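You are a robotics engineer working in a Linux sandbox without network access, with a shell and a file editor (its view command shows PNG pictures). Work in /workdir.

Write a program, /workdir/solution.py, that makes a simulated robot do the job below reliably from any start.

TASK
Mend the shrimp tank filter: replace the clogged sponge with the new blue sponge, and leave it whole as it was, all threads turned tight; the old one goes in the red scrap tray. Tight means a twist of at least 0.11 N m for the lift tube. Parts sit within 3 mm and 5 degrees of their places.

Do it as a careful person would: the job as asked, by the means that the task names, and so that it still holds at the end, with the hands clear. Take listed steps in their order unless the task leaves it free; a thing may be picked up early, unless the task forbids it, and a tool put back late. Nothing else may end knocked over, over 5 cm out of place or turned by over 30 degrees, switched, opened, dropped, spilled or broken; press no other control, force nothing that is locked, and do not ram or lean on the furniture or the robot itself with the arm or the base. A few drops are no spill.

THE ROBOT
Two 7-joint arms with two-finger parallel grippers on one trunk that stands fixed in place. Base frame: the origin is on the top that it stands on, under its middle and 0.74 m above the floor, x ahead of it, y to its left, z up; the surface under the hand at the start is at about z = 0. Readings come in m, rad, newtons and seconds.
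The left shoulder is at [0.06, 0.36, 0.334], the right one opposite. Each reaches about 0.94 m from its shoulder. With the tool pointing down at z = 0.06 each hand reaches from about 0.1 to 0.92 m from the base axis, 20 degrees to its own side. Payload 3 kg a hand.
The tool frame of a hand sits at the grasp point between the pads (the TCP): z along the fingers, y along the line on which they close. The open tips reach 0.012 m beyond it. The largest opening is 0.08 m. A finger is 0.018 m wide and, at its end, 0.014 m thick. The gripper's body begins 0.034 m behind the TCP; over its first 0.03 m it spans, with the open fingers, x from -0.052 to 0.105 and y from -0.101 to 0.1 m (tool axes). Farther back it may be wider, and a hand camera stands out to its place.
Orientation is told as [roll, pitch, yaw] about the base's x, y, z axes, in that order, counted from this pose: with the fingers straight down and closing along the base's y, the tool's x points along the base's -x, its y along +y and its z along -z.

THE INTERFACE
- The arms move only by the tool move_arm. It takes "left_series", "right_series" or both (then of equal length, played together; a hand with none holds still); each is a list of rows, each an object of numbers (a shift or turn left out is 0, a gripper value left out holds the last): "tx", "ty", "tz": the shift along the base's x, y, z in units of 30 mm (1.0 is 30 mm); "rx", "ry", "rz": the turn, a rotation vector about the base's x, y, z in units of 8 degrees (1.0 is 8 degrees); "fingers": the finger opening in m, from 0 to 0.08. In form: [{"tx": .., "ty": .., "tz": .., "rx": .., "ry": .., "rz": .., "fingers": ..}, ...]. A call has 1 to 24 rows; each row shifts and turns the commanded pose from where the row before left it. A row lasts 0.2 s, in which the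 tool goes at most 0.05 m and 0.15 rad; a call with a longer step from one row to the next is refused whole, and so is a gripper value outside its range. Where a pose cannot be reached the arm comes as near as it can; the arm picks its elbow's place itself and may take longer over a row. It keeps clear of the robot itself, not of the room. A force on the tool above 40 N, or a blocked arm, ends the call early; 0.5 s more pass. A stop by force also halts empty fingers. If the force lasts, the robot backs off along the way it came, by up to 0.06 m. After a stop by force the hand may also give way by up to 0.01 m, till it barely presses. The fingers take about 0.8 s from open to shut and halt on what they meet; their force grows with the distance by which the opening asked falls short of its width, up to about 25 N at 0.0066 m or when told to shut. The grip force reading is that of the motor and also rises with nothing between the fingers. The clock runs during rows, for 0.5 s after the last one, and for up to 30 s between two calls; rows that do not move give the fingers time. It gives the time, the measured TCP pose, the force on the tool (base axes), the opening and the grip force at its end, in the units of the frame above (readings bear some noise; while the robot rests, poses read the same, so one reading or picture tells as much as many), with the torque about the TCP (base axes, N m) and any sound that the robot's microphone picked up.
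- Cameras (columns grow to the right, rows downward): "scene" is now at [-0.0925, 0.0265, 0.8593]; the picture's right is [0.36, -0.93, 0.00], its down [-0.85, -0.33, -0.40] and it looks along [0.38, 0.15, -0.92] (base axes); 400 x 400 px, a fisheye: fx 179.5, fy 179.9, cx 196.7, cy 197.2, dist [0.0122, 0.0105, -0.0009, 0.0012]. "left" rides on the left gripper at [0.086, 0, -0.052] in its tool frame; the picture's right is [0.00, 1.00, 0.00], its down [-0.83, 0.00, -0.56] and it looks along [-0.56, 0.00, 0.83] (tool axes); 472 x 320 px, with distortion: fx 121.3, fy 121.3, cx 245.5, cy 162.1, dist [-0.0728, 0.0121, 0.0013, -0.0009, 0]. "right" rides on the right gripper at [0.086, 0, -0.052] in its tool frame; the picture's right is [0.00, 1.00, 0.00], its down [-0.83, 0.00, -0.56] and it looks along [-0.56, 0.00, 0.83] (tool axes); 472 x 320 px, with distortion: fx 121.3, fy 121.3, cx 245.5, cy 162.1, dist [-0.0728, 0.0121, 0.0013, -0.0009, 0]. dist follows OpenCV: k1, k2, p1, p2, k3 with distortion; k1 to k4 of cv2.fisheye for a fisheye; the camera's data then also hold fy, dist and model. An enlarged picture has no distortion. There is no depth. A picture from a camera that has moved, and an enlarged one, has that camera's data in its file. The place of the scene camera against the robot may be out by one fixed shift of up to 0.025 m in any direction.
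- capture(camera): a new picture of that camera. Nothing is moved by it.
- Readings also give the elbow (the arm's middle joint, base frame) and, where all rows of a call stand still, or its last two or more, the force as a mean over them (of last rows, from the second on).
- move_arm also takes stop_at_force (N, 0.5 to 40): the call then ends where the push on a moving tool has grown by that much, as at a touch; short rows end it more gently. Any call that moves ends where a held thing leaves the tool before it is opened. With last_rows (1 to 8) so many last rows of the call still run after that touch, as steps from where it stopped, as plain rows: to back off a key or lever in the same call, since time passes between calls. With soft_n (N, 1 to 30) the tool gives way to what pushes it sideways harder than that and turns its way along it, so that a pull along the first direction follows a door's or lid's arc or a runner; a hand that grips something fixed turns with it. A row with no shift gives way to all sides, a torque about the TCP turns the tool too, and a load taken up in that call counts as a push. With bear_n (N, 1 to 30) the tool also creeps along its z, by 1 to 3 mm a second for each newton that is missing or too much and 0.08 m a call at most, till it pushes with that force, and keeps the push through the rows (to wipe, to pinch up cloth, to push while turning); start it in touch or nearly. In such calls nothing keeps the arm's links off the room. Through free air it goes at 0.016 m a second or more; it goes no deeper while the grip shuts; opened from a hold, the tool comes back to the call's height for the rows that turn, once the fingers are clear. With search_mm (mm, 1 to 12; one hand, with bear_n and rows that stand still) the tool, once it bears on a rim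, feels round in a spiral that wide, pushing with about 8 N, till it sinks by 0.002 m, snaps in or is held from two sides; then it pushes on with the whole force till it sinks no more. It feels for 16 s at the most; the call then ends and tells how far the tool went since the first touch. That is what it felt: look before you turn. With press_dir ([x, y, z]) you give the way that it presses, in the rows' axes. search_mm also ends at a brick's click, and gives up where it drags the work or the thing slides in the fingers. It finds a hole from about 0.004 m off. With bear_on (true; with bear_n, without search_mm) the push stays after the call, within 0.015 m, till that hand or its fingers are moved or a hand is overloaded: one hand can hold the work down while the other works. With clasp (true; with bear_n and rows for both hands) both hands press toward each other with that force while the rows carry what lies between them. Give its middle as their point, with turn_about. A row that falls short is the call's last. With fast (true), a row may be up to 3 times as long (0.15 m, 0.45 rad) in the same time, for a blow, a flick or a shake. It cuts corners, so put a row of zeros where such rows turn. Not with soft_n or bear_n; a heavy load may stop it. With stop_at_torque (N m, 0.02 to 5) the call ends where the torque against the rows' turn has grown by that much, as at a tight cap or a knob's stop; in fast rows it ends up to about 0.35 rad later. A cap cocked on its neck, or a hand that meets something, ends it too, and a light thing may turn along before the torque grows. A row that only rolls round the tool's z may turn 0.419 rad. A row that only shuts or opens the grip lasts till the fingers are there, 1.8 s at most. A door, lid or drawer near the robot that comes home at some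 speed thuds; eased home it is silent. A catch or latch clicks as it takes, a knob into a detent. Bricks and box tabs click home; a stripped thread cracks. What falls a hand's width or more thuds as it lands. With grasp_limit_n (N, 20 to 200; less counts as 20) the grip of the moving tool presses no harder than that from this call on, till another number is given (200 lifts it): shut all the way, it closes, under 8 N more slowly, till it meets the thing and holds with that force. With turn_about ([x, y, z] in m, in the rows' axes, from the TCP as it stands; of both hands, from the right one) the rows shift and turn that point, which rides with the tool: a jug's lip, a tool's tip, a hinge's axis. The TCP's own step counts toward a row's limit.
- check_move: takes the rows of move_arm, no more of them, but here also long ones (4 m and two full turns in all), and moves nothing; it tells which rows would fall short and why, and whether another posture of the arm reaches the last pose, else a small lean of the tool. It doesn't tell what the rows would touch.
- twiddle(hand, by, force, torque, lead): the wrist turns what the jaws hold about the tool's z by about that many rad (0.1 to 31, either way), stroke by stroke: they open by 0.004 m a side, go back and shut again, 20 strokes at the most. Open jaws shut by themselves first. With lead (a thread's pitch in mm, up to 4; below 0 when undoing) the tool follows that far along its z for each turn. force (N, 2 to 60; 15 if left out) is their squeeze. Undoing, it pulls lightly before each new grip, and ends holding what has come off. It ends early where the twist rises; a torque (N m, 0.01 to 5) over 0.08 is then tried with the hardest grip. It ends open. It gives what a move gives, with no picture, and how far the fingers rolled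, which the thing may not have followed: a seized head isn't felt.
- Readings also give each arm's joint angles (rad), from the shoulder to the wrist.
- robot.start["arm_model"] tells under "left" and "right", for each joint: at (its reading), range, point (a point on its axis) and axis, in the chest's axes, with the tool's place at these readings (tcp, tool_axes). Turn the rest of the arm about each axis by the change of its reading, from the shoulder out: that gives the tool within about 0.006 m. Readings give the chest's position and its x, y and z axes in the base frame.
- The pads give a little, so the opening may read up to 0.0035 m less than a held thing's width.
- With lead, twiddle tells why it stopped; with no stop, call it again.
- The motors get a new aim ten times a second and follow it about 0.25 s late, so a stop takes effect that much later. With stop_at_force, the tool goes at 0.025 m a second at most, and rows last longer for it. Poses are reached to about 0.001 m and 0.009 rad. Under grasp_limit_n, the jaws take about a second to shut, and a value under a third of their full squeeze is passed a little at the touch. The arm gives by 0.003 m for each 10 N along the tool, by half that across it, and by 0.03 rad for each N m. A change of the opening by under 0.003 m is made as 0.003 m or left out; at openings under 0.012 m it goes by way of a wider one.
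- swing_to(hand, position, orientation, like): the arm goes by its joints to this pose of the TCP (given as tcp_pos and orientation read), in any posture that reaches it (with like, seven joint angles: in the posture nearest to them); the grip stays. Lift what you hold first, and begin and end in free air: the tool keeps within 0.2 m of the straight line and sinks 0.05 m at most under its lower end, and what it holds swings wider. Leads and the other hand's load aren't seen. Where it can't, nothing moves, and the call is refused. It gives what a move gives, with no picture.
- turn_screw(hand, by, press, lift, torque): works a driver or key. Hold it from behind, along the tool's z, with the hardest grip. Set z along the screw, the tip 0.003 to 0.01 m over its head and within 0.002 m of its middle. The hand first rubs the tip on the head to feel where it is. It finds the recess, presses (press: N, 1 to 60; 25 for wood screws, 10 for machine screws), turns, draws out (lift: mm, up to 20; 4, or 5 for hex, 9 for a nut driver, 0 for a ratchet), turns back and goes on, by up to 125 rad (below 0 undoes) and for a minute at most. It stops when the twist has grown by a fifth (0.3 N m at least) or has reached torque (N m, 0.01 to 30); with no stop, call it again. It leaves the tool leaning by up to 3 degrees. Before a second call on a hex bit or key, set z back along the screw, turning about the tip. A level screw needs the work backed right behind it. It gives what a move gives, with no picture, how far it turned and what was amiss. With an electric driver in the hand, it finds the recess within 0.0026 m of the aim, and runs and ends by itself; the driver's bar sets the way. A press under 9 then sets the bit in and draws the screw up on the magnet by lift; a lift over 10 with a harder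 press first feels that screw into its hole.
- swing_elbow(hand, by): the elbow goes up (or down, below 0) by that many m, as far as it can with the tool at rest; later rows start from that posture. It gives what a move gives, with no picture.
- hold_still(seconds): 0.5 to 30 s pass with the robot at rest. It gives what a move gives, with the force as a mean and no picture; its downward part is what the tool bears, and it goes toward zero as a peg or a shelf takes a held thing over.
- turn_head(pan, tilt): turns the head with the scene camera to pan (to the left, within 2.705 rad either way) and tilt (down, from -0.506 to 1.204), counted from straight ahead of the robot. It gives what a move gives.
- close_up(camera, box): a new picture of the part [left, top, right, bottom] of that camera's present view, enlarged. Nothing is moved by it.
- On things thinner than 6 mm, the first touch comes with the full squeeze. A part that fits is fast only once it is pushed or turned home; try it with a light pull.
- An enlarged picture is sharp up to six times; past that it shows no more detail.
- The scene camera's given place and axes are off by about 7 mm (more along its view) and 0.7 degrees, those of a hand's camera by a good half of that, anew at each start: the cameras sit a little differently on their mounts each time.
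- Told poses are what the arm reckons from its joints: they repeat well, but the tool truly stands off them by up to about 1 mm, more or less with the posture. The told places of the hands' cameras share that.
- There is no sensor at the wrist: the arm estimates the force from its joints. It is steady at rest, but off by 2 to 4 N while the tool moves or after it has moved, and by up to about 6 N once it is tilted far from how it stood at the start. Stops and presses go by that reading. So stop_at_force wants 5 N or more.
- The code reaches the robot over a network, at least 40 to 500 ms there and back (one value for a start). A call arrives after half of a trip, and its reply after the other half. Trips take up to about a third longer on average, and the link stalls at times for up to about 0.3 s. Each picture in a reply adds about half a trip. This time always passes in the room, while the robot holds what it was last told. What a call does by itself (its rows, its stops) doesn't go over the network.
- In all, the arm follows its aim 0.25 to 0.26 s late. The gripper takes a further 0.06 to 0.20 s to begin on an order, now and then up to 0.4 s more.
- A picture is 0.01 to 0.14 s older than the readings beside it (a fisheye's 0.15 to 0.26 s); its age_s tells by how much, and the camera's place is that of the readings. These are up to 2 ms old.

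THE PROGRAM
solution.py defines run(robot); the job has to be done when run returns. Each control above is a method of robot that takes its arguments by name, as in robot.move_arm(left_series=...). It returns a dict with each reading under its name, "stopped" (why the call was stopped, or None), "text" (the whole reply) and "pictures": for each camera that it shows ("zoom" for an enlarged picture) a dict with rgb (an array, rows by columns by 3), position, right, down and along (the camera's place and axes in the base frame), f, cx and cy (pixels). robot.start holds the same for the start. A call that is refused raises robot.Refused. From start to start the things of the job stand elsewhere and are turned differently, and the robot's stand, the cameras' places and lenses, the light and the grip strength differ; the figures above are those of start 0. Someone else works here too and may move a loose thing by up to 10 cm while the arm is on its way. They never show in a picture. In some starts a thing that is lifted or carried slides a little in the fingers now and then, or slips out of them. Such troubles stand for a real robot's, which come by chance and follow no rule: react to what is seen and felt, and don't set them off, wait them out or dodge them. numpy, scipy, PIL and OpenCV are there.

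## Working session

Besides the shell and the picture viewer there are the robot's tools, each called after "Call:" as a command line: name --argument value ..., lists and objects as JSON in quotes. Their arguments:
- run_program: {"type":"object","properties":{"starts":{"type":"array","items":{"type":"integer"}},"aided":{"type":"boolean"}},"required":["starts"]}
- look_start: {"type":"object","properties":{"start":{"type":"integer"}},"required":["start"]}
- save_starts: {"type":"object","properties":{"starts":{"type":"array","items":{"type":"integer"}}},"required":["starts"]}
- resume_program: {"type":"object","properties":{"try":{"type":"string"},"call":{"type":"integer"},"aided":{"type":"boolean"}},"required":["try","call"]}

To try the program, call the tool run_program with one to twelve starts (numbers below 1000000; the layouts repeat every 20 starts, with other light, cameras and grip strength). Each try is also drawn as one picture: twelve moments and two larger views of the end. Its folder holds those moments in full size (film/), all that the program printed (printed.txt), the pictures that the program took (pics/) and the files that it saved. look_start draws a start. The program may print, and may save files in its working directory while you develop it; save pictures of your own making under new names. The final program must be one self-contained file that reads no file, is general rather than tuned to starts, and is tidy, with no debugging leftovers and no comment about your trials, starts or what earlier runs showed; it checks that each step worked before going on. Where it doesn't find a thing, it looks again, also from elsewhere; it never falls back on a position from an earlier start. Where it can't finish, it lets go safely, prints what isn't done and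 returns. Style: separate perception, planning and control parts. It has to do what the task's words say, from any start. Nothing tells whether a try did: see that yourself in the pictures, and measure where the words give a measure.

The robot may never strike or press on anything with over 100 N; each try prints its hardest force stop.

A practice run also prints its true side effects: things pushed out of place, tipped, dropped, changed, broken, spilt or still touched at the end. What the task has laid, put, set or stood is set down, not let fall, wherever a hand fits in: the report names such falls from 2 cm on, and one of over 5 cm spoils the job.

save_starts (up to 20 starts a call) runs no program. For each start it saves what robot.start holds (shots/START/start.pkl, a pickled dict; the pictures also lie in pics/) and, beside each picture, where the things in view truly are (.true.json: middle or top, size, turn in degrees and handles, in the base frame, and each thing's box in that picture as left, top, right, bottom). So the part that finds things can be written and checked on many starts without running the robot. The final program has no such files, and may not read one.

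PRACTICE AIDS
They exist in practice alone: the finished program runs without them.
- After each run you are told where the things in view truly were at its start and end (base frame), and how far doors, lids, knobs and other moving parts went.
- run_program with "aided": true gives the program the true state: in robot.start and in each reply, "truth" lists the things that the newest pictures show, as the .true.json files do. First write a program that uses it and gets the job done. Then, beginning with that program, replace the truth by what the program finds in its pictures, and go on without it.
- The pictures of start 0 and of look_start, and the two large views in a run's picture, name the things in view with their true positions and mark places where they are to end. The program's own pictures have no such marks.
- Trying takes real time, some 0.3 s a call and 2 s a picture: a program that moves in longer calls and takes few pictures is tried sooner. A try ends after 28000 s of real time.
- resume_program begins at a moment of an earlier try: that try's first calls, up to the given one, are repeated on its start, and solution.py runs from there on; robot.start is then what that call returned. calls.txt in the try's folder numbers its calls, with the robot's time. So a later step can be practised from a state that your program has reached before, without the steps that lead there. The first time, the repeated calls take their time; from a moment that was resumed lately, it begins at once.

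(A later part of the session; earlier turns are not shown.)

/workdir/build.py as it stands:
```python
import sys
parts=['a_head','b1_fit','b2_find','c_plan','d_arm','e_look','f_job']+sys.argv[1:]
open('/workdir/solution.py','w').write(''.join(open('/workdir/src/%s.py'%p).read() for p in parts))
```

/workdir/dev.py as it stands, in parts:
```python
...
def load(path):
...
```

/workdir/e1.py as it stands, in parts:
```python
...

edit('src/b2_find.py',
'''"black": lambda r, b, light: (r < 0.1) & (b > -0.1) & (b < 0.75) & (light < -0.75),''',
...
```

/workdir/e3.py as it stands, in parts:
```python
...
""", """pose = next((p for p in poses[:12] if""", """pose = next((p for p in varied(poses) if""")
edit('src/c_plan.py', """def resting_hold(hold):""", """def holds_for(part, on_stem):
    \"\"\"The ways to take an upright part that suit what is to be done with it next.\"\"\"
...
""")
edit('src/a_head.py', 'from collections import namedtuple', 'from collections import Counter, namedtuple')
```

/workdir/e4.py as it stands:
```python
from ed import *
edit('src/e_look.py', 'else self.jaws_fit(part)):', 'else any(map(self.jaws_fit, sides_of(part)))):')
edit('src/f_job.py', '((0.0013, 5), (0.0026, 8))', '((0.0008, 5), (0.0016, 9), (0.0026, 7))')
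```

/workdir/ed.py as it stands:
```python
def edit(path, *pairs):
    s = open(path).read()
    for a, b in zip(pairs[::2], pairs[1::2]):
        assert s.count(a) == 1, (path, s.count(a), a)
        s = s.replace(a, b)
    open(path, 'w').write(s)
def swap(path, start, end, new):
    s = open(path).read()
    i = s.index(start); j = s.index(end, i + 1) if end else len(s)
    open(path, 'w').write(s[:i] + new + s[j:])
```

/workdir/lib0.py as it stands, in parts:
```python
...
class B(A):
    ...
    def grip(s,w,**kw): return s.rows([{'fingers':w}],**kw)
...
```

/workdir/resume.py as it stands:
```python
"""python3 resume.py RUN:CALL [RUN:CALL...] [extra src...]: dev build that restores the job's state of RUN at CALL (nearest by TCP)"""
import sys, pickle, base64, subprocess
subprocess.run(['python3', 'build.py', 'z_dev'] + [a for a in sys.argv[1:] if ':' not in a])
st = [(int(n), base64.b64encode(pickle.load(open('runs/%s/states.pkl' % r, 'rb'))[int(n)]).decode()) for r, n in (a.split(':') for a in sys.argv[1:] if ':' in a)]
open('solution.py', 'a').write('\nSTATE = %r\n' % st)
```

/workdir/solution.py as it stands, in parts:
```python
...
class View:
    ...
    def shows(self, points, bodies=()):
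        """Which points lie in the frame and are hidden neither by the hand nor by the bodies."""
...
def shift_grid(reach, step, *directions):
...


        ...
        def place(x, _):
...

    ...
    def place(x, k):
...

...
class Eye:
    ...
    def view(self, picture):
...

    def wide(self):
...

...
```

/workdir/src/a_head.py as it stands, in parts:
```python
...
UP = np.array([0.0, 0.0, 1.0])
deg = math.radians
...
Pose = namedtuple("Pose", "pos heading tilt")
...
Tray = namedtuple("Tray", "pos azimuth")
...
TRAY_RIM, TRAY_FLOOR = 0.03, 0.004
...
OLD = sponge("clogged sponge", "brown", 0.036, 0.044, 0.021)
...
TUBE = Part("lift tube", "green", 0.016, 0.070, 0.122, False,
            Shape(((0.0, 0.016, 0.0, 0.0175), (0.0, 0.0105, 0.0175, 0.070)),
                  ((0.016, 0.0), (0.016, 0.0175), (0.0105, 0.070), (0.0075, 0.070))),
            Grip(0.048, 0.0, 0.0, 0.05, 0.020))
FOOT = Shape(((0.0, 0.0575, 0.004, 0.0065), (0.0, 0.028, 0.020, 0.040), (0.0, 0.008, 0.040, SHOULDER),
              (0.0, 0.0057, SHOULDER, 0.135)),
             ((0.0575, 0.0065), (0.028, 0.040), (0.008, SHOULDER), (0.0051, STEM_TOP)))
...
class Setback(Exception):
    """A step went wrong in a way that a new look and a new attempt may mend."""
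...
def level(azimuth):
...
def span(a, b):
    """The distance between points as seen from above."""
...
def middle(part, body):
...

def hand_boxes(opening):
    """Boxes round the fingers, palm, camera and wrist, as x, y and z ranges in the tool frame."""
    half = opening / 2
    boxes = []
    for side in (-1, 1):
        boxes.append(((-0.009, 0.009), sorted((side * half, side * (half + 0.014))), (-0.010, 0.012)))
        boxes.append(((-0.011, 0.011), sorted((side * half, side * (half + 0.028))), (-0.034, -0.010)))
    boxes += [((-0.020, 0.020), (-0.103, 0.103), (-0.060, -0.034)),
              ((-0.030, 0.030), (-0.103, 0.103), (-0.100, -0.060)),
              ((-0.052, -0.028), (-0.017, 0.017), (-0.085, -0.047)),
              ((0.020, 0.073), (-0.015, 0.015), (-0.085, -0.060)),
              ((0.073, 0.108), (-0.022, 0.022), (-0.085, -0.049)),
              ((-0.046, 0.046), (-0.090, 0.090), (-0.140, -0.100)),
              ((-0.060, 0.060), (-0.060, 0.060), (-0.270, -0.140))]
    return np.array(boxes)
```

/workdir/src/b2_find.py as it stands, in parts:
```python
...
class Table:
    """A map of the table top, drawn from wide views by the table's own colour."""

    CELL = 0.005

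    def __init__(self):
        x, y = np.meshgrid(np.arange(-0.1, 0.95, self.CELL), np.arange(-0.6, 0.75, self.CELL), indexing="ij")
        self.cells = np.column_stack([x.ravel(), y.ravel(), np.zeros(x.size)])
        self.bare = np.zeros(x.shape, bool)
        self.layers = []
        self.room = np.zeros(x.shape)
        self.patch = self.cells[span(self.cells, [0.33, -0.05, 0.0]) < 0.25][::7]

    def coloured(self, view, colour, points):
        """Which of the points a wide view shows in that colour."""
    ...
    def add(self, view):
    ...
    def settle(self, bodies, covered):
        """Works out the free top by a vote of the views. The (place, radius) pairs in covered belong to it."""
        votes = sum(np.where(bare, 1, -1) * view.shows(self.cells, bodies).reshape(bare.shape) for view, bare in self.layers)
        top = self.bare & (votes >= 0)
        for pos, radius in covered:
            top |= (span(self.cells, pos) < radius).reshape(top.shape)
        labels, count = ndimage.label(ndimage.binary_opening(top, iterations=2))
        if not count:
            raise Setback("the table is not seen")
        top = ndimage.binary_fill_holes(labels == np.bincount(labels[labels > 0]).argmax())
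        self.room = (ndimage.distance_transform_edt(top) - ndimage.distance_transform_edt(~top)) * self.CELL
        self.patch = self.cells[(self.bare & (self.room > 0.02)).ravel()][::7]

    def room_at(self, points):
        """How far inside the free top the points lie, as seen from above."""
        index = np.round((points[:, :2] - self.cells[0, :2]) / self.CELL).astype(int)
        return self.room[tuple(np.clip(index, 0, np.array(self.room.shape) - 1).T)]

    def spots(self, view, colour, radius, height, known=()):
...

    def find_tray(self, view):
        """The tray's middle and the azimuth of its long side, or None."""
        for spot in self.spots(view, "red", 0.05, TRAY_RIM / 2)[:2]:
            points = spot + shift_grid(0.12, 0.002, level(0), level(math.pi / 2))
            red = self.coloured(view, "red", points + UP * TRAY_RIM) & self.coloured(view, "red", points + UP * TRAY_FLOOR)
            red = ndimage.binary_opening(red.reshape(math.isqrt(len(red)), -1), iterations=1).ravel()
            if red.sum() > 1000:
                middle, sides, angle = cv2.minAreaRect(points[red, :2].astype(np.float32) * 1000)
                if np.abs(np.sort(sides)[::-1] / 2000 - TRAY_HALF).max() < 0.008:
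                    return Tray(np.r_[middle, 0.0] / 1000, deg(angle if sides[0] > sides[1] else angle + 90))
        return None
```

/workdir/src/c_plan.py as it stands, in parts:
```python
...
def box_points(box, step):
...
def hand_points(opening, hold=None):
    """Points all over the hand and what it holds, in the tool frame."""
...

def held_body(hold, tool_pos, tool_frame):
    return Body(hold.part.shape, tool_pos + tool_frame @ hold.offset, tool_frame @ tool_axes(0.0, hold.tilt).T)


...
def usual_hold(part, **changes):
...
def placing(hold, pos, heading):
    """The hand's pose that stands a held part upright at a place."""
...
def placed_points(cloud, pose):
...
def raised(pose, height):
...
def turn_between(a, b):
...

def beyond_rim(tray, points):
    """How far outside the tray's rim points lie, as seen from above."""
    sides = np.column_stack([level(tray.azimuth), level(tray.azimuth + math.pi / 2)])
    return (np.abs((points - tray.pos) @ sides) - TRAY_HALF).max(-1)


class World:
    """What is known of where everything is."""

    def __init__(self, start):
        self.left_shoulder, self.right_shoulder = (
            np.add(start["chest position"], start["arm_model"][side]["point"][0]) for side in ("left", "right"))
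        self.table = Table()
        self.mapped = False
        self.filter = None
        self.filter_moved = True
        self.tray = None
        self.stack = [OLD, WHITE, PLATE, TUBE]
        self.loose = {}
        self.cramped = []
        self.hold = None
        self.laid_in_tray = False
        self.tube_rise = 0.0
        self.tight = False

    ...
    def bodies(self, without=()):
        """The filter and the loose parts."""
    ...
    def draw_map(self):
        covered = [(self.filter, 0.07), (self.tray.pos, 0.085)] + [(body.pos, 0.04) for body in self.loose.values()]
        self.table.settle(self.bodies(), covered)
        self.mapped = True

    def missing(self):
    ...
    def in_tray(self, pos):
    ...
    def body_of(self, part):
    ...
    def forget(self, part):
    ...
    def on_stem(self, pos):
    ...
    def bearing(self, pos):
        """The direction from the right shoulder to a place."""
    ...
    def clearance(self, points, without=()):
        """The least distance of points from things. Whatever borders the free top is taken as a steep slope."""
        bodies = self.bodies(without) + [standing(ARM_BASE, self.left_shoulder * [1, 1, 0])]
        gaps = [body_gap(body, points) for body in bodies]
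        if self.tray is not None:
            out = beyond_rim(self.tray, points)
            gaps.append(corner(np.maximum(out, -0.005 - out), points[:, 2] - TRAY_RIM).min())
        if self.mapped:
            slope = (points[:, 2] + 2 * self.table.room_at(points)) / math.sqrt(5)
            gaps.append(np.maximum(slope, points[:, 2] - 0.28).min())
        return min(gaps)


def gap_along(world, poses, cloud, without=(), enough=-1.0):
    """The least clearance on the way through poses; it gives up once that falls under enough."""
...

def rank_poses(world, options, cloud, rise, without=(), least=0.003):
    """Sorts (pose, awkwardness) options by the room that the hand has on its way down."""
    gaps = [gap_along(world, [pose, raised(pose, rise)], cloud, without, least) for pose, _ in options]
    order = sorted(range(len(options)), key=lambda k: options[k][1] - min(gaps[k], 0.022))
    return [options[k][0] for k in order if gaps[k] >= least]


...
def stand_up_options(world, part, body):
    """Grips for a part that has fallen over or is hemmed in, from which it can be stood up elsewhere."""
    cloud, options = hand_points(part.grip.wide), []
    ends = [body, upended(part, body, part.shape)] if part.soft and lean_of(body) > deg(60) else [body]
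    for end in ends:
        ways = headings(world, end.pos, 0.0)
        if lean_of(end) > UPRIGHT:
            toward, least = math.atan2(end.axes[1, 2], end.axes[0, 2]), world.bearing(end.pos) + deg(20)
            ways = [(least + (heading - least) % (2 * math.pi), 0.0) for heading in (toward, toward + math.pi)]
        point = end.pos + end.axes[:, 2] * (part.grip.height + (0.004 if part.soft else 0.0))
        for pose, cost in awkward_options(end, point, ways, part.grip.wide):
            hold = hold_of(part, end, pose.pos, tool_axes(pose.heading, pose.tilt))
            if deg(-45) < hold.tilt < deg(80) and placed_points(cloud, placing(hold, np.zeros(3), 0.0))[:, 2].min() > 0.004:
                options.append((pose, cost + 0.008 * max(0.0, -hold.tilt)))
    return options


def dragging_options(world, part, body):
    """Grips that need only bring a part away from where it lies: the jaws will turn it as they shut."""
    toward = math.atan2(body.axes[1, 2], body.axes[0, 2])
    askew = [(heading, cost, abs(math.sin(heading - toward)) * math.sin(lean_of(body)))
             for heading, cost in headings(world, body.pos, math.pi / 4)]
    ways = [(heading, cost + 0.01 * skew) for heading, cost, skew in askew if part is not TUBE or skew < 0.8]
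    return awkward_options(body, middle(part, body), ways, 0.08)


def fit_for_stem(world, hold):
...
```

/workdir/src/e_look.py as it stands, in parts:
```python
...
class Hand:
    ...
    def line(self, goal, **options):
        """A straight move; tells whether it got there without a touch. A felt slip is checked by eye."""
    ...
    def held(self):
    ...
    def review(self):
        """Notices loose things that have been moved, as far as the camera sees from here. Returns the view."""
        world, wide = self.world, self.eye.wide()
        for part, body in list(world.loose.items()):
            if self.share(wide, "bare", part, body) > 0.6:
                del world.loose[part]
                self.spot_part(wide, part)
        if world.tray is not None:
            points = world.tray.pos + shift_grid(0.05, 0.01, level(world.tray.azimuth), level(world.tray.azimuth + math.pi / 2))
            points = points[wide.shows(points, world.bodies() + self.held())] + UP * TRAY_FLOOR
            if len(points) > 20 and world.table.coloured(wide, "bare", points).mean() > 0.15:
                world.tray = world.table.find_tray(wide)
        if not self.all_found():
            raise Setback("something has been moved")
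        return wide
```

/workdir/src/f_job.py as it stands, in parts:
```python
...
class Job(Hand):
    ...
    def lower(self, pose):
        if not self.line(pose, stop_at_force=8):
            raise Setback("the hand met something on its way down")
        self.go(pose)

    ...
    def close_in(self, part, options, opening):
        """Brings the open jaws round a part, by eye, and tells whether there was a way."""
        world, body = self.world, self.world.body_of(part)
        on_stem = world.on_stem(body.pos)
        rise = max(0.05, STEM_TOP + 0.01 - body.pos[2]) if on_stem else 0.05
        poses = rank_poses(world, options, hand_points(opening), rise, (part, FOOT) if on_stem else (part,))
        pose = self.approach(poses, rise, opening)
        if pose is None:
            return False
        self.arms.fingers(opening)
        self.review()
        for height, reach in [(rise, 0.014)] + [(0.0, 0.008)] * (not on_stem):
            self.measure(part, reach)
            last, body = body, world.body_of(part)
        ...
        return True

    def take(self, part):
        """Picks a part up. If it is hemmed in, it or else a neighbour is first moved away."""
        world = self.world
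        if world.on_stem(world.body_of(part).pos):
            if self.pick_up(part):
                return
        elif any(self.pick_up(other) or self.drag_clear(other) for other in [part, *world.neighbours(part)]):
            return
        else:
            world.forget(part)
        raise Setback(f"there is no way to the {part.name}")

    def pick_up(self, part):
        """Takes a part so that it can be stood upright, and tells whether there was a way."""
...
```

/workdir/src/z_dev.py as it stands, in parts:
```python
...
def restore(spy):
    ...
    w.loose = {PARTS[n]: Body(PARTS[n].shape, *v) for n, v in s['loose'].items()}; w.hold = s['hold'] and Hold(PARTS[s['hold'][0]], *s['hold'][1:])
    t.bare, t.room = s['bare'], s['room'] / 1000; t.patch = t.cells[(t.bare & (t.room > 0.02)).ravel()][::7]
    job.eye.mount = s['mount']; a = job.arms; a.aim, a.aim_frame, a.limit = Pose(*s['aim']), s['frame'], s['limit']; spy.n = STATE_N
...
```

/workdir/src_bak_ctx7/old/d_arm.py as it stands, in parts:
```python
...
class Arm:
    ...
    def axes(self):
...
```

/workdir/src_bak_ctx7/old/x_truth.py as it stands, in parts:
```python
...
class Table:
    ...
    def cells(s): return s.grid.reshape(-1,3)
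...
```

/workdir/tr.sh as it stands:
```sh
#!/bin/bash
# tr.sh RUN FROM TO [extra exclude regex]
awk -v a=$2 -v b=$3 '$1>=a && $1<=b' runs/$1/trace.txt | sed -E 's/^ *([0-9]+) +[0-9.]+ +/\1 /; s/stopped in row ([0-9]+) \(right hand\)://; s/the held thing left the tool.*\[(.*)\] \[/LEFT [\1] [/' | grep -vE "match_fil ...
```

View /workdir/m.png

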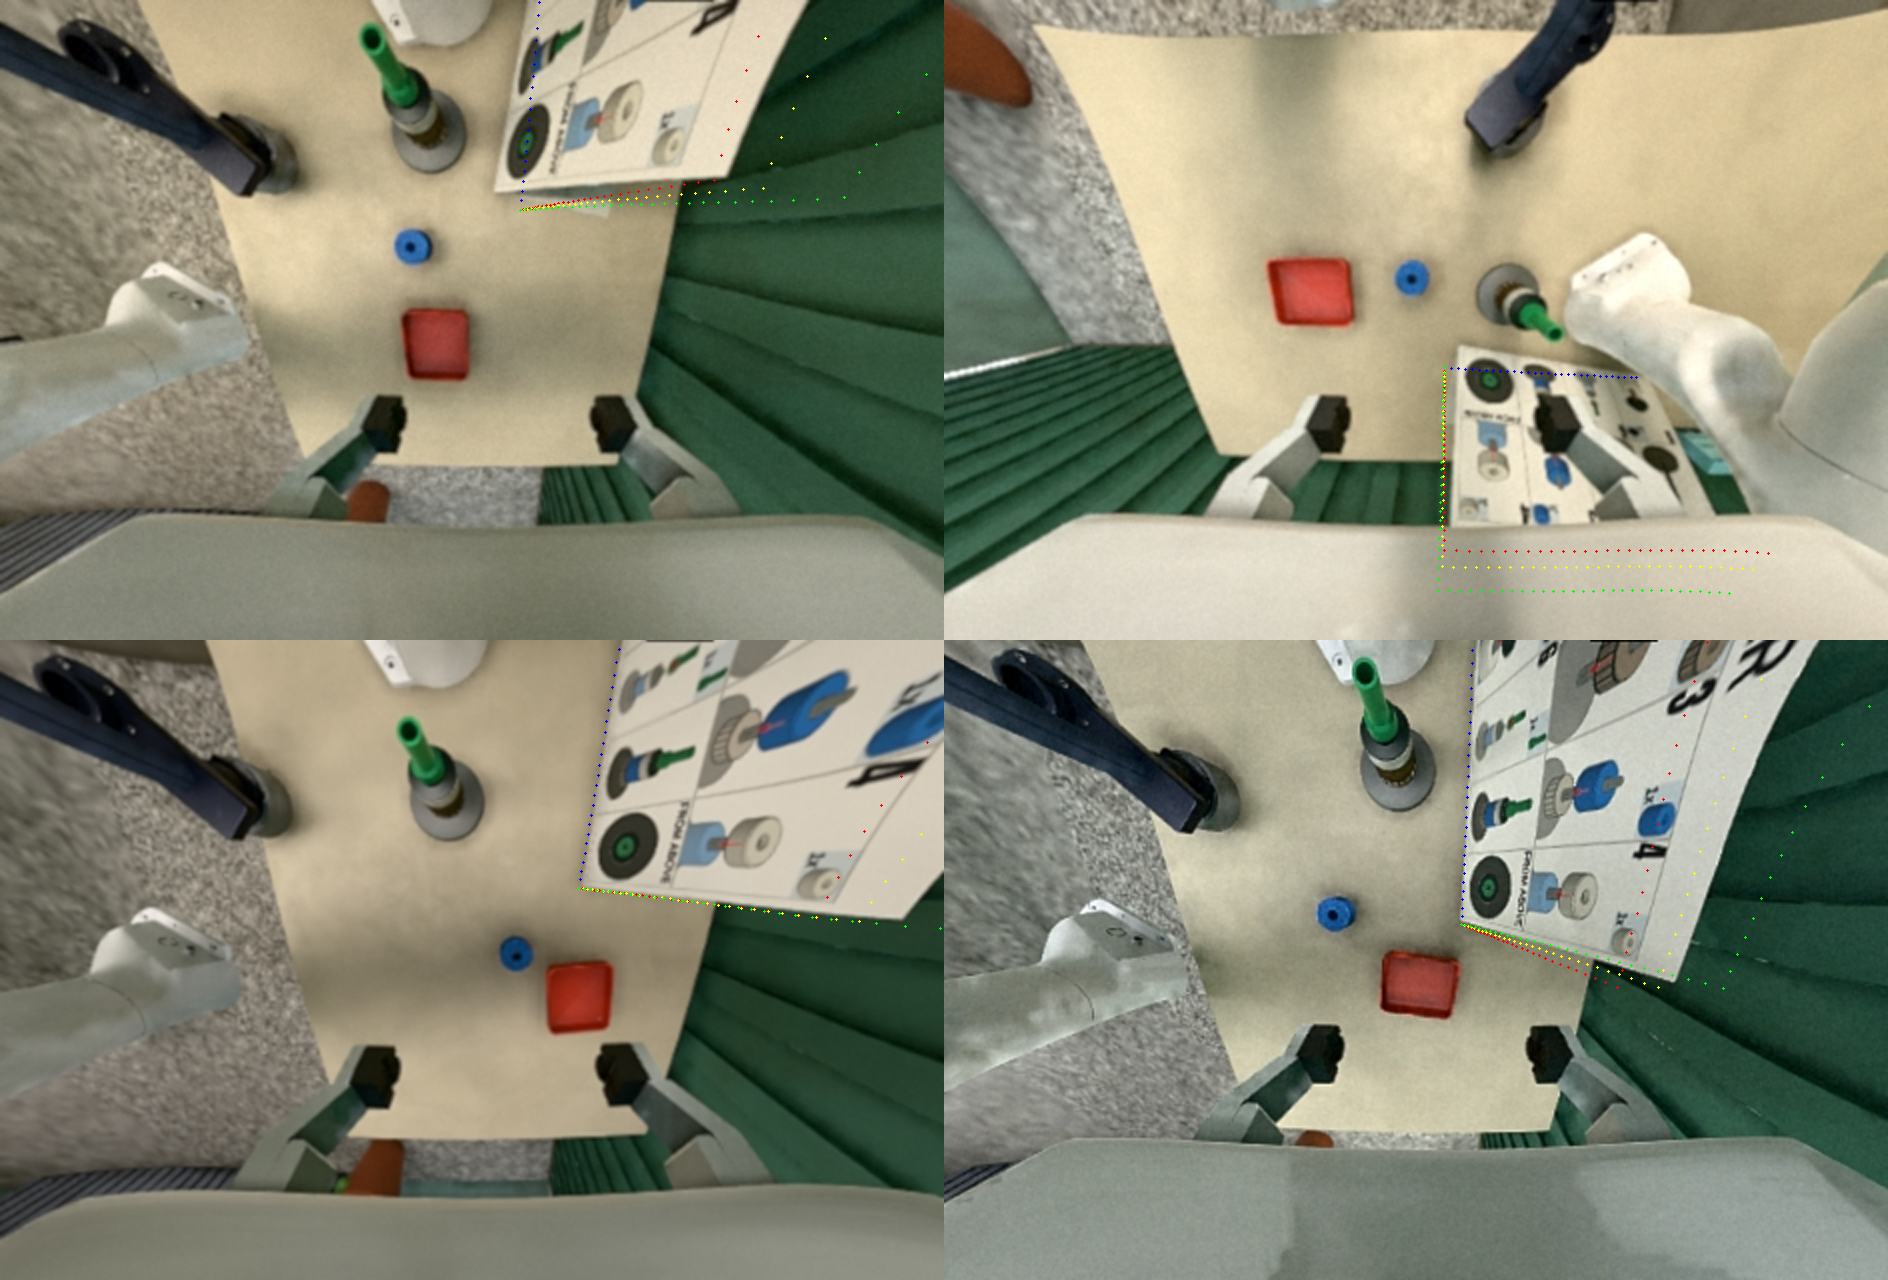

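```bash
cd /workdir && cp -r src src_bak_ctx8 && python3 - <<'E'
from ed import edit, swap
edit('src/b2_find.py',
'''    CELL = 0.005
''','''    CELL = 0.005
    SLOPE, TALLEST = 2.0, 0.28
''',
'''        self.room = np.zeros(x.shape)
''','''        self.room = np.zeros(x.shape)
        self.storeys = None
''',
'''        self.room = (ndimage.distance_transform_edt(top) - ndimage.distance_transform_edt(~top)) * self.CELL
''','''        self.room = self.depth_in(top)
''',
'''    def room_at(self, points):
        """How far inside the free top the points lie, as seen from above."""
        index = np.round((points[:, :2] - self.cells[0, :2]) / self.CELL).astype(int)
        return self.room[tuple(np.clip(index, 0, np.array(self.room.shape) - 1).T)]
''','''    def depth_in(self, area):
        return (ndimage.distance_transform_edt(area) - ndimage.distance_transform_edt(~area)) * self.CELL

    def raise_borders(self, place):
        """Takes what borders the free top to lean back from a place, as a propped leaflet does, with upright sides."""
        rays = self.cells - place
        beyond = sum(self.room_at(place + u * rays) < 0 for u in np.linspace(0, 1, 200)) * span(rays, 0) / 200
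        heights = self.SLOPE * beyond.reshape(self.room.shape) * (self.room < 0)
        self.storeys = np.array([self.depth_in(heights <= z) for z in np.arange(0, self.TALLEST, self.SLOPE * self.CELL)])

    def index(self, points):
        index = np.round((points[:, :2] - self.cells[0, :2]) / self.CELL).astype(int)
        return tuple(np.clip(index, 0, np.array(self.room.shape) - 1).T)

    def room_at(self, points):
        """How far inside the free top the points lie, as seen from above."""
        return self.room[self.index(points)]

    def border_gap(self, points):
        """The least distance of points from what borders the free top."""
        storey = np.clip(np.round(points[:, 2] / (self.SLOPE * self.CELL)).astype(int), 0, len(self.storeys) - 1)
        sideways = self.storeys[(storey, *self.index(points))] * math.sin(math.atan(self.SLOPE))
        return np.maximum(sideways, points[:, 2] - self.TALLEST).min()
''')
edit('src/c_plan.py',
'''        self.table.settle(self.bodies(), covered)
''','''        self.table.settle(self.bodies(), covered)
        self.table.raise_borders(self.filter)
''',
'''"""The least distance of points from things. Whatever borders the free top is taken as a steep slope."""''','''"""The least distance of points from things."""''',
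'''            slope = (points[:, 2] + 2 * self.table.room_at(points)) / math.sqrt(5)
            gaps.append(np.maximum(slope, points[:, 2] - 0.28).min())
''','''            gaps.append(self.table.border_gap(points))
''',
'''        self.cramped = []
''','''        self.cramped = []
        self.blocked = []
''',
'''def held_body(''','''def closing_points(opening):
    """Points over the hand and over the space that its fingertips sweep as they shut."""
    swept = box_points(((-0.009, 0.009), (-opening / 2, opening / 2), (0.0, 0.012)), 0.004)
    return np.vstack([hand_points(opening), swept])


def held_body(''',
'''    """Sorts (pose, awkwardness) options by the room that the hand has on its way down."""
    gaps = [gap_along(world, [pose, raised(pose, rise)], cloud, without, least) for pose, _ in options]
    order = sorted(range(len(options)), key=lambda k: options[k][1] - min(gaps[k], 0.022))
    return [options[k][0] for k in order if gaps[k] >= least]
''','''    """Sorts (pose, awkwardness) options by the room that the hand has on its way down; those found blocked go last."""
    ranked = []
    for pose, cost in options:
        gap = gap_along(world, [pose, raised(pose, rise)], cloud, without, least)
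        blocks = sum(span(pose.pos, other.pos) < 0.02 and turn_between(pose, other) < deg(25) for other in world.blocked)
        if gap >= least:
            ranked.append((cost - min(gap, 0.022) + 0.03 * blocks, pose))
    return [pose for _, pose in sorted(ranked, key=lambda entry: entry[0])]
''',
'''    ways = [(heading, cost + 0.01 * skew) for heading, cost, skew in askew if part is not TUBE or skew < 0.8]
''','''    ways = [(heading, cost + 0.01 * skew) for heading, cost, skew in askew if part is not TUBE or skew < 0.8]
    if part is TUBE:
        ways += [(heading, 0.02) for heading in both_ways(world, body.pos, toward + math.pi / 2)]
''',
'''            toward, least = math.atan2(end.axes[1, 2], end.axes[0, 2]), world.bearing(end.pos) + deg(20)
            ways = [(least + (heading - least) % (2 * math.pi), 0.0) for heading in (toward, toward + math.pi)]
''','''            ways = [(heading, 0.0) for heading in both_ways(world, end.pos, math.atan2(end.axes[1, 2], end.axes[0, 2]))]
''',
'''def rank_poses(''','''def both_ways(world, pos, azimuth):
    """The two headings along an azimuth, counted within the wrist's range at a place."""
    least = world.bearing(pos) + deg(20)
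    return [least + (heading - least) % (2 * math.pi) for heading in (azimuth, azimuth + math.pi)]


def rank_poses(''')
edit('src/e_look.py',
'''        if world.tray is not None:
            points = world.tray.pos + shift_grid(0.05, 0.01, level(world.tray.azimuth), level(world.tray.azimuth + math.pi / 2))
            points = points[wide.shows(points, world.bodies() + self.held())] + UP * TRAY_FLOOR
            if len(points) > 20 and world.table.coloured(wide, "bare", points).mean() > 0.15:
                world.tray = world.table.find_tray(wide)
''','''        if world.tray is not None and world.table.belies(wide, world.tray, world.bodies() + self.held()):
            world.tray = world.table.find_tray(wide)
''')
edit('src/b2_find.py',
'''    def find_tray(self, view):''','''    def shows_tray(self, view, points):
        return self.coloured(view, "red", points + UP * TRAY_RIM) & self.coloured(view, "red", points + UP * TRAY_FLOOR)

    def belies(self, view, tray, bodies):
        """Whether a view shows red outside the tray's place, or bare table inside it."""
        points = tray.pos + shift_grid(0.12, 0.005, level(tray.azimuth), level(tray.azimuth + math.pi / 2))
        points = points[view.shows(points + UP * TRAY_FLOOR, bodies)]
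        out = beyond_rim(tray, points)
        red, bare = self.shows_tray(view, points), self.coloured(view, "bare", points + UP * TRAY_FLOOR)
        return (red & (out > 0.006)).sum() + (bare & (out < -0.006)).sum() > 5

    def find_tray(self, view):''',
'''            red = self.coloured(view, "red", points + UP * TRAY_RIM) & self.coloured(view, "red", points + UP * TRAY_FLOOR)
''','''            red = self.shows_tray(view, points)
''')
# move beyond_rim to the things
t=open('src/c_plan.py').read(); i=t.index('def beyond_rim'); j=t.index('class World')
fn=t[i:j]; open('src/c_plan.py','w').write(t[:i]+t[j:])
edit('src/a_head.py','def hand_boxes(',fn+'def hand_boxes(')
edit('src/f_job.py',
'''        if not self.line(pose, stop_at_force=8):
            raise Setback("the hand met something on its way down")''','''        if not self.line(pose, stop_at_force=8):
            self.world.blocked.append(pose)
            raise Setback("the hand met something on its way down")''',
'''rank_poses(world, options, hand_points(opening), rise, (part, FOOT) if on_stem else (part,))''','''rank_poses(world, options, closing_points(opening), rise, (part, FOOT) if on_stem else (part,))''',
'''        """Picks a part up. If it is hemmed in, it or else a neighbour is first moved away."""
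        world = self.world
        if world.on_stem(world.body_of(part).pos):
            if self.pick_up(part):
                return
''','''        """Picks a part up. If it is hemmed in, it or else a neighbour is first moved away."""
        world, body = self.world, self.world.body_of(part)
        if world.on_stem(body.pos):
            if self.pick_up(part):
                return
''',
'''            return
        else:
            world.forget(part)
''','''            return
        elif part is OLD and world.in_tray(middle(part, body)):
            world.laid_in_tray = True
            return
        else:
            world.forget(part)
''')
edit('src/z_dev.py',"t.patch = t.cells[(t.bare & (t.room > 0.02)).ravel()][::7]","t.patch = t.cells[(t.bare & (t.room > 0.02)).ravel()][::7]; t.raise_borders(w.filter)")
E
python3 build.py z_dev && cat > t_bord.py <<'E'
import glob, pickle, zlib, time
from solution import *
seen=set()
for run in sorted(glob.glob('runs/02[2-7]_*')+glob.glob('runs/032_*'))[::-1]:
    n=int(run.split('start')[1])%20
    if n in seen: continue
    try: sts=pickle.load(open(f'{run}/states.pkl','rb')); st=pickle.loads(zlib.decompress(sts[sorted(sts)[2]]))
    except Exception: continue
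    if not st['j']['twists']: continue
    seen.add(n)
    w = World(st['start']); vars(w).update(st['w']); w.filter=st['j']['twists'][0]; w.tray = Tray(*st['tray']); w.table.room = st['room']/1000
    t=time.time(); w.table.raise_borders(w.filter); t=time.time()-t
    def old(p): return np.maximum((p[:, 2] + 2 * w.table.room_at(p)) / math.sqrt(5), p[:, 2] - 0.28).min()
    out=[]
    for part,turns in ((TUBE,range(90,351,20)),(OLD,range(40,101,20))):
        P=[placed_points(hand_points(part.grip.wide),placing(usual_hold(part), w.filter + UP * part.seat, w.bearing(w.filter)+deg(a))) for a in turns]
        out.append(' '.join('%d/%d'%(1000*old(p),1000*w.table.border_gap(p)) for p in P if min(old(p),w.table.border_gap(p))<0.03))
    print(run[5:],'%.1fs'%t,out)
    if run.endswith('032_start66'):
        st=pickle.loads(zlib.decompress(sts[396])); print([round(1000*w.table.border_gap(placed_points(hand_points(.06),Pose(np.array([0.3726,0.2009,0.115]),deg(a),0)))) for a in range(130,200,10)])
E
python3 t_bord.py
```

```text
032_start71 0.5s ['', '36/17 12/-4']
032_start70 0.4s ['', '']
032_start69 0.4s ['', '32/18 14/-4']
032_start68 0.4s ['', '']
032_start67 0.4s ['', '']
032_start66 0.4s ['', '28/28 21/18 11/4']
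[4, -10, -13, -24, -25, -24, -24]
032_start65 0.4s ['', '35/26 24/4']
032_start64 0.4s ['', '']
027_start63 0.4s ['', '36/22 21/4 -1/-10']
027_start62 0.4s ['', '']
027_start61 0.4s ['', '']
027_start60 0.4s ['', '']
027_start59 0.4s ['', '29/28 19/16 1/-12']
027_start58 0.5s ['', '']
027_start57 0.5s ['', '']
027_start55 0.5s ['', '34/27 24/4 4/-8']
026_start54 0.5s ['', '']
026_start53 0.5s ['', '']
026_start52 0.5s ['', '41/24 21/4 1/-6']
```

```bash
cd /workdir && for s in 64 65 68 69; do echo "#### $s"; grep -E "==|!!|STOP.*limit|DROP|MOVED" runs/032_start$s/trace.txt | sed -E 's/^ *([0-9]+) +[0-9.]+ +/\1 /' | cut -c1-110 | tr '\n' ';' | sed 's/== //g' | cut -c1-1800; echo; done
```

```text
#### 64
0 survey ;17 calibrate ;44 MOVED filter [-26.8 -10.8   0. ];44 unscrew ;62 !! Setback('the filter is not where it was');62 back_off ;64 search ;69 unscrew ;140 park lift tube;154 take top plate ;168 park top plate;181 take white sponge ;200 park white sponge;213 take clogged sponge ;233 MOVED tray [28.  -6.2  0. ];233 scrap clogged sponge;247 MOVED part [32.4 56.2  0. ];247 take blue sponge ;252 !! Setback('the blue sponge is not where it was');252 back_off ;255 search ;260 take blue sponge ;274 mount blue sponge;301 take white sponge ;317 mount white sponge;346 take top plate ;362 mount top plate;372 DROP top plate stem at [277.7 203.8 171.9] r 0.018 [[0.205, 0.139, 0.008] y-103 t180];373 !! Setback('the top plate has slipped from the hand');373 back_off ;376 search ;381 take upturned ;396 mount upturned;415 turn_over ;429 park top plate;460 !! Setback('the arm fell short');460 back_off top plate;461 park top plate;599 search ;605 take top plate ;620 mount top plate;639 take lift tube ;658 mount lift tube;774 inspect ;

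#### 65
0 survey ;17 calibrate ;49 unscrew ;105 park lift tube;121 take top plate ;136 park top plate;149 take white sponge ;168 park white sponge;181 MOVED filter [-16.2 -19.7   0. ];181 take clogged sponge ;186 !! Setback('the filter is not where it was');186 back_off ;189 search ;194 take clogged sponge ;210 scrap clogged sponge;218 DROP clogged sponge stem at [199.1 231.2 180.4] r 0.006 [[0.081, 0.099, 0.018] y29 t0];219 !! Setback('the clogged sponge has slipped from the hand');219 back_off ;222 search ;227 take clogged sponge ;241 scrap clogged sponge;247 !! Setback('the clogged sponge has slipped from the hand');247 back_off ;250 search ;255 take clogged sponge ;272 scrap clogged sponge;284 take blue sponge ;298 mount blue sponge;323 take white sponge ;339 mount white sponge;366 MOVED part [-33.8  10.8   0. ];366 take top plate ;373 !! Setback('the top plate has moved');373 back_off ;376 take top plate ;376 drag_clear;381 !! Setback('the top plate has moved');381 back_off ;384 take top plate ;399 mount top plate;418 MOVED part [-11.  -59.6   0. ];418 take lift tube ;425 !! Setback('the lift tube is not where it was');425 back_off ;427 search ;432 take lift tube ;446 mount lift tube;567 inspect ;

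#### 68
0 survey ;17 calibrate ;44 unscrew ;109 park lift tube;124 take top plate ;139 park top plate;152 take white sponge ;175 park white sponge;188 take clogged sponge ;201 !! Setback('the clogged sponge has slipped from the hand');201 back_off ;204 search ;209 take clogged sponge ;232 scrap clogged sponge;242 DROP clogged sponge tilted at [261.7  90.1 110.1] r 0.122 [[0.219, 0.109, 0.018] y91 t180];243 !! Setback('the clogged sponge has slipped from the hand');243 back_off ;245 search ;258 take clogged sponge ;273 scrap clogged sponge;286 MOVED part [-20.8  15.4   0. ];286 take blue sponge ;291 !! Setback('the blue sponge has moved');291 back_off ;294 take blue sponge ;309 MOVED filter [-29.1   7.6   0. ];309 mount blue sponge;316 !! Setback('the filter is not where it was');316 back_off blue sponge;317 search blue sponge;322 mount blue sponge;349 take white sponge ;367 park white sponge;371 !! Setback('the white sponge has slipped from the hand');371 back_off ;373 search ;378 take white sponge ;395 mount white sponge;422 MOVED part [-56.8 -31.6   0. ];422 take top plate ;431 !! Setback('the top plate has moved');431 back_off ;434 take top plate ;449 mount top plate;469 take lift tube ;486 mount lift tube;597 inspect ;

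#### 69
0 survey ;17 calibrate ;44 unscrew ;106 park lift tube;120 MOVED filter [ 45.5 -30.1   0. ];120 take top plate ;127 !! Setback('the filter is not where it was');127 back_off ;130 search ;135 take top plate ;150 park top plate;160 DROP top plate tilted at [272.7 144.7  69.7] r 0.144 [[0.263, 0.155, 0.008] y-101 t0];161 !! Setback('the top plate has slipped from the hand');161 back_off ;164 search ;169 take white sponge ;187 park white sponge;201 take clogged sponge ;226 MOVED tray [-17.2 -50.6   0. ];226 scrap clogged sponge;236 !! Setback('the clogged sponge has slipped from the hand');236 back_off ;239 search ;244 take clogged sponge ;244 drag_clear;255 STOP move_arm {'grasp_limit_n': 22} stopped in row 1 (right hand): the force on the tool passed its limit ;266 search ;271 take clogged sponge ;277 !! Setback('something has been moved');277 back_off ;280 search ;288 take clogged sponge ;288 drag_clear;308 search ;313 take clogged sponge ;318 !! Setback('the clogged sponge has moved');318 back_off ;321 take clogged sponge ;321 drag_clear;326 !! Setback('the clogged sponge has moved');326 back_off ;329 take clogged sponge ;329 drag_clear;338 !! Setback('the clogged sponge has moved');338 back_off ;341 take clogged sponge ;341 drag_clear;346 !! Setback('the clogged sponge has moved');346 back_off ;349 take clogged sponge ;349 drag_clear;371 search ;376 take clogged sponge ;384 drag_clear;389 !! Setback('the clogged sponge has moved');389 back_off ;392 take clogged sponge ;392 drag_clear;397 !! Setback('the clogged sponge has moved');397 back_off ;400 take clogged sponge ;400 drag_clear;419 search ;424 take clogged sponge ;429 !! Setback('the clogged sponge has moved');429 back_off ;432 take clogged sponge ;438 !! Setback('the clogged sponge has moved');438 back_off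 ;441 t
```

```bash
cd /workdir && python3 - <<'E'
from ed import edit, swap
edit('src/b2_find.py',
'''        rays = self.cells - place
        beyond = sum(self.room_at(place + u * rays) < 0 for u in np.linspace(0, 1, 200)) * span(rays, 0) / 200
        heights = self.SLOPE * beyond.reshape(self.room.shape) * (self.room < 0)
''','''        facing = (self.room > 0) & (self.room < 1.5 * self.CELL)
        sights = place + np.linspace(0, 1, 200)[:, None, None] * (self.cells[facing.ravel()] - place)
        facing[facing] = (self.room_at(sights.reshape(-1, 3)).reshape(200, -1) > -1.5 * self.CELL).all(0)
        heights = self.SLOPE * self.CELL * ndimage.distance_transform_edt(~facing) * (self.room < 0)
''',
'''        self.storeys = np.array([self.depth_in(heights <= z) for z in np.arange(0, self.TALLEST, self.SLOPE * self.CELL)])
''','''        levels = np.arange(0.001, self.TALLEST, self.SLOPE * self.CELL)
        self.storeys = np.array([self.depth_in(heights < z) for z in levels])
''')
E
python3 build.py z_dev && cat >> t_bord.py <<'E'
    if n in (6,11,19,8):
        h=(w.table.storeys<0).sum(0); ims=globals().setdefault('ims',[]); ims.append(cv2.resize(cv2.applyColorMap((h*9).astype('u1'),cv2.COLORMAP_JET)[::-1,::-1].copy(),None,fx=2,fy=2,interpolation=0))
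cv2.imwrite('m.png',np.vstack([np.hstack(ims[:2]),np.hstack(ims[2:])]))
E
python3 t_bord.py; ./tr.sh 032_start64 429 470; ./tr.sh 032_start64 585 606;  ./tr.sh 032_start65 241 256; ./tr.sh 032_start65 366 390
```

```text
032_start71 0.2s ['', '12/16']
032_start70 0.1s ['', '']
032_start69 0.1s ['', '14/16']
032_start68 0.1s ['', '']
032_start67 0.1s ['', '']
032_start66 0.2s ['', '28/31 21/24 11/12']
[13, 4, -10, -16, -13, -14, -9]
032_start65 0.1s ['', '24/28']
032_start64 0.1s ['', '']
027_start63 0.1s ['', '21/22 -1/-6']
027_start62 0.1s ['', '']
027_start61 0.1s ['', '']
027_start60 0.1s ['', '']
027_start59 0.1s ['', '29/31 19/20 1/4']
027_start58 0.1s ['', '']
027_start57 0.2s ['', '']
027_start55 0.1s ['', '24/26 4/-8']
026_start54 0.1s ['', '']
026_start53 0.1s ['', '']
026_start52 0.1s ['', '21/22 1/-4']
429 check_hold top plate d[-13.    0.   11.4] tilt 78.0 op 0.0549 f29.2 err [-0.1  0.2  0.2] tilt 0/180
429 == park top plate
460 !! Setback('the arm fell short')
460 == back_off top plate
461 check_hold top plate d[ 3.3  0.  14.7] tilt -102.0 op 0.0549 f30.2 err [-0.8 -0.4  0.2] tilt 64/64
461 == park top plate
585 approach None
591 approach rel 80 tilt -37 at [280.2 -45.2  30.2]
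593 check_hold top plate d[ 3.5  0.  15. ] tilt -102.0 op 0.0549 f30.2 err [-1.4  0.7  0.1] tilt 64/64
596 STOP move_arm {'stop_at_force': 6}  the force on the tool changed by as muc [0.2804, -0.0453, 0.0307] [-3.8, -1.7, -1.2]
599 == search 
604 match_part top plate score 0.26 err [ 595.9 -327.5   20.5] tilt 91/0
605 match_part top plate score 0.93 err [-0.7  0.3 -0. ] tilt 0/0
605 == take top plate 
241 check_hold clogged sponge d[11.4  0.   5. ] tilt 0.3 op 0.0470 f2.2 err [ 0.8  0.6 -0.5] tilt 0/1
241 == scrap clogged sponge
245 approach rel 150 tilt 0 at [440.5 -32.7  25.5]
247 !! Setback('the clogged sponge has slipped from the hand')
247 == back_off 
250 == search 
255 match_part clogged sponge score 0.89 err [-0.1  0.5 -0. ] tilt 0/0
255 == take clogged sponge 
366 == MOVED part [-33.8  10.8   0. ]
366 == take top plate 
370 approach rel 90 tilt 0 at [266.5  10.5  18.5]
373 match_part top plate score 0.61 err [-18.5   4.5  20. ] tilt 91/0
373 !! Setback('the top plate has moved')
373 == back_off 
376 == take top plate 
376 approach None
376 == drag_clear
378 approach rel 111 tilt 0 at [281.5   3.5  28. ]
381 match_part top plate score 0.85 err [ 0.4  0.5 -0.1] tilt 1/0
381 !! Setback('the top plate has moved')
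381 == back_off 
384 == take top plate 
386 approach rel 90 tilt 0 at [300.5  -0.4  18.4]
389 match_part top plate score 0.89 err [0.5 0.8 0. ] tilt 0/0
```

View /workdir/m.png

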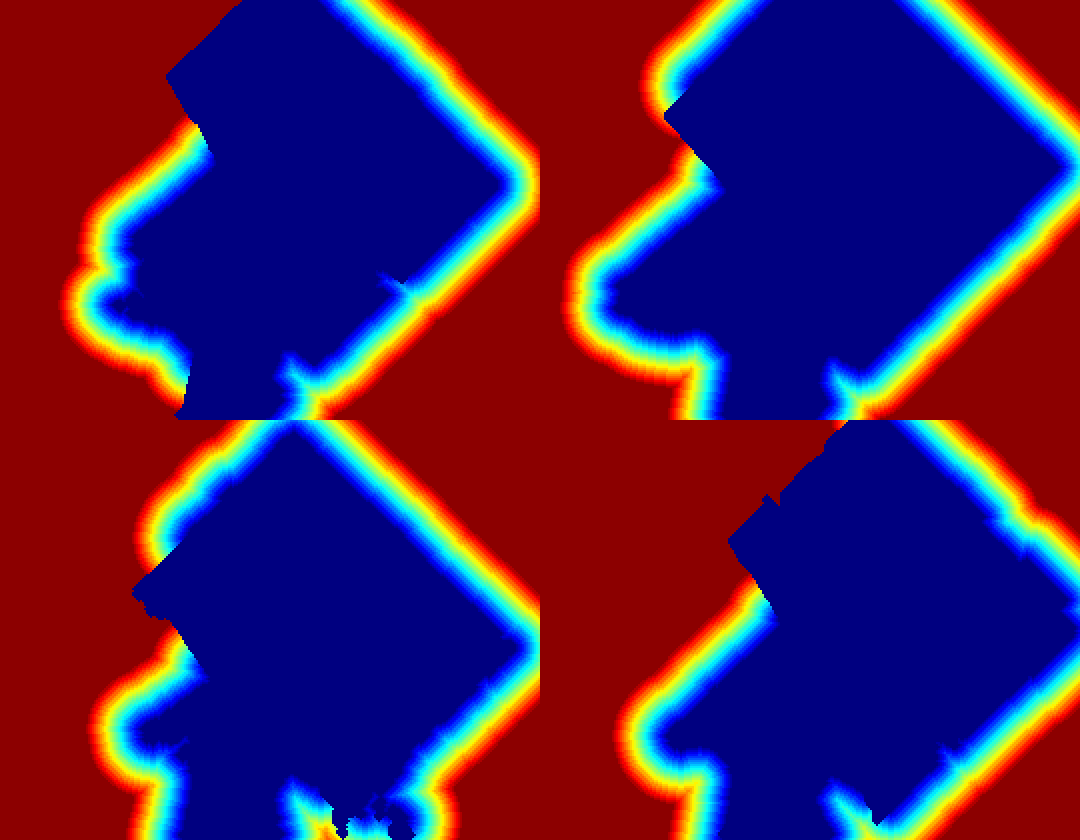

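```bash
cd /workdir && python3 resume.py 032_start66:446 032_start69:244 032_start69:226 && python3 -c "import solution"
```

```text
(no output)
```

Call:
resume_program --try "032_start66" --call 446 --aided true

```text
start 66: the program ran to its end; ended at 506 s after 51 calls; force stops 1, the hardest at 40 N; side effects: none; picture: runs/033_start66/film.png
truly, at the start (base frame, m): sponge filter foot middle [0.17, 0.21, 0.068], turned 22.0 degrees; filter stone basket middle [0.17, 0.21, 0.032], turned 22.0 degrees; blue sponge middle [0.266, 0.066, 0.018], turned 84.0 degrees; white sponge middle [0.17, 0.21, 0.093], turned 22.0 degrees; filter top plate middle [0.17, 0.21, 0.114], turned 22.0 degrees; lift tube middle [0.17, 0.21, 0.157], turned 22.0 degrees; clogged sponge middle [0.17, 0.21, 0.062], turned 22.0 degrees; filter scrap top [0.41, -0.043, 0.004], turned -46.0 degrees; sponge filter leaflet middle [0.262, 0.446, 0.133], turned -56.0 degrees; red scrap tray middle [0.41, -0.043, 0.015], turned -46.0 degrees
truly, at the end (base frame, m): sponge filter foot middle [0.17, 0.209, 0.068], turned 22.0 degrees; filter stone basket middle [0.17, 0.209, 0.032], turned 22.0 degrees; blue sponge middle [0.17, 0.21, 0.062], turned 93.0 degrees; white sponge middle [0.17, 0.21, 0.093], turned 22.0 degrees; filter top plate middle [0.17, 0.21, 0.114], turned 73.0 degrees; lift tube middle [0.334, 0.017, 0.014], turned -26.0 degrees; clogged sponge middle [0.408, -0.034, 0.022], turned 9.0 degrees; filter scrap top [0.41, -0.043, 0.004], turned -46.0 degrees; sponge filter leaflet middle [0.286, 0.458, 0.133], turned -49.0 degrees; red scrap tray middle [0.41, -0.043, 0.015], turned -46.0 degrees
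undone ['the lift tube is not in its place', 'the lift tube is not tightened over the new sponge'] | take@447:there is no way to the lift tube | take@453:there is no way to the lift tube | take@459:there is no way to the lift tube | take@465:there is no way to the lift tube | take@471:there is no way to the lift tube | take@477:there is no way to the lift tube | take@483:there is no way to the lift tube | take@489:there is no way to the lift tube | take@495:there is no way to the lift tube
```

Call:
resume_program --try "032_start69" --call 244 --aided true

```text
start 69: the program ran to its end; ended at 562 s after 242 calls; force stops 0; side effects: none; picture: runs/034_start69/film.png
truly, at the start (base frame, m): sponge filter foot middle [0.262, 0.288, 0.068], turned -70.0 degrees; filter stone basket middle [0.262, 0.288, 0.032], turned -70.0 degrees; blue sponge middle [0.344, 0.126, 0.018], turned 167.0 degrees; white sponge middle [0.262, 0.288, 0.093], turned -70.0 degrees; filter top plate middle [0.262, 0.288, 0.114], turned -70.0 degrees; lift tube middle [0.262, 0.288, 0.157], turned -70.0 degrees; clogged sponge middle [0.262, 0.288, 0.062], turned -70.0 degrees; filter scrap top [0.374, -0.089, 0.004], turned 54.0 degrees; sponge filter leaflet middle [0.437, 0.411, 0.133], turned -50.0 degrees; water test box middle [0.177, 0.757, 0.05], turned -50.0 degrees; red scrap tray middle [0.374, -0.089, 0.015], turned 54.0 degrees
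truly, at the end (base frame, m): sponge filter foot middle [0.259, 0.29, 0.068], turned -74.0 degrees; filter stone basket middle [0.259, 0.291, 0.032], turned -73.0 degrees; blue sponge middle [0.259, 0.29, 0.062], turned 141.0 degrees; white sponge middle [0.259, 0.291, 0.093], turned -125.0 degrees; filter top plate middle [0.259, 0.291, 0.114], turned -170.0 degrees; lift tube middle [0.259, 0.29, 0.157], turned -23.0 degrees; clogged sponge middle [0.356, -0.133, 0.035], turned -79.0 degrees; filter scrap top [0.373, -0.089, 0.004], turned 54.0 degrees; sponge filter leaflet middle [0.437, 0.411, 0.133], turned -50.0 degrees; red scrap tray middle [0.373, -0.089, 0.015], turned 54.0 degrees
undone [] |
```

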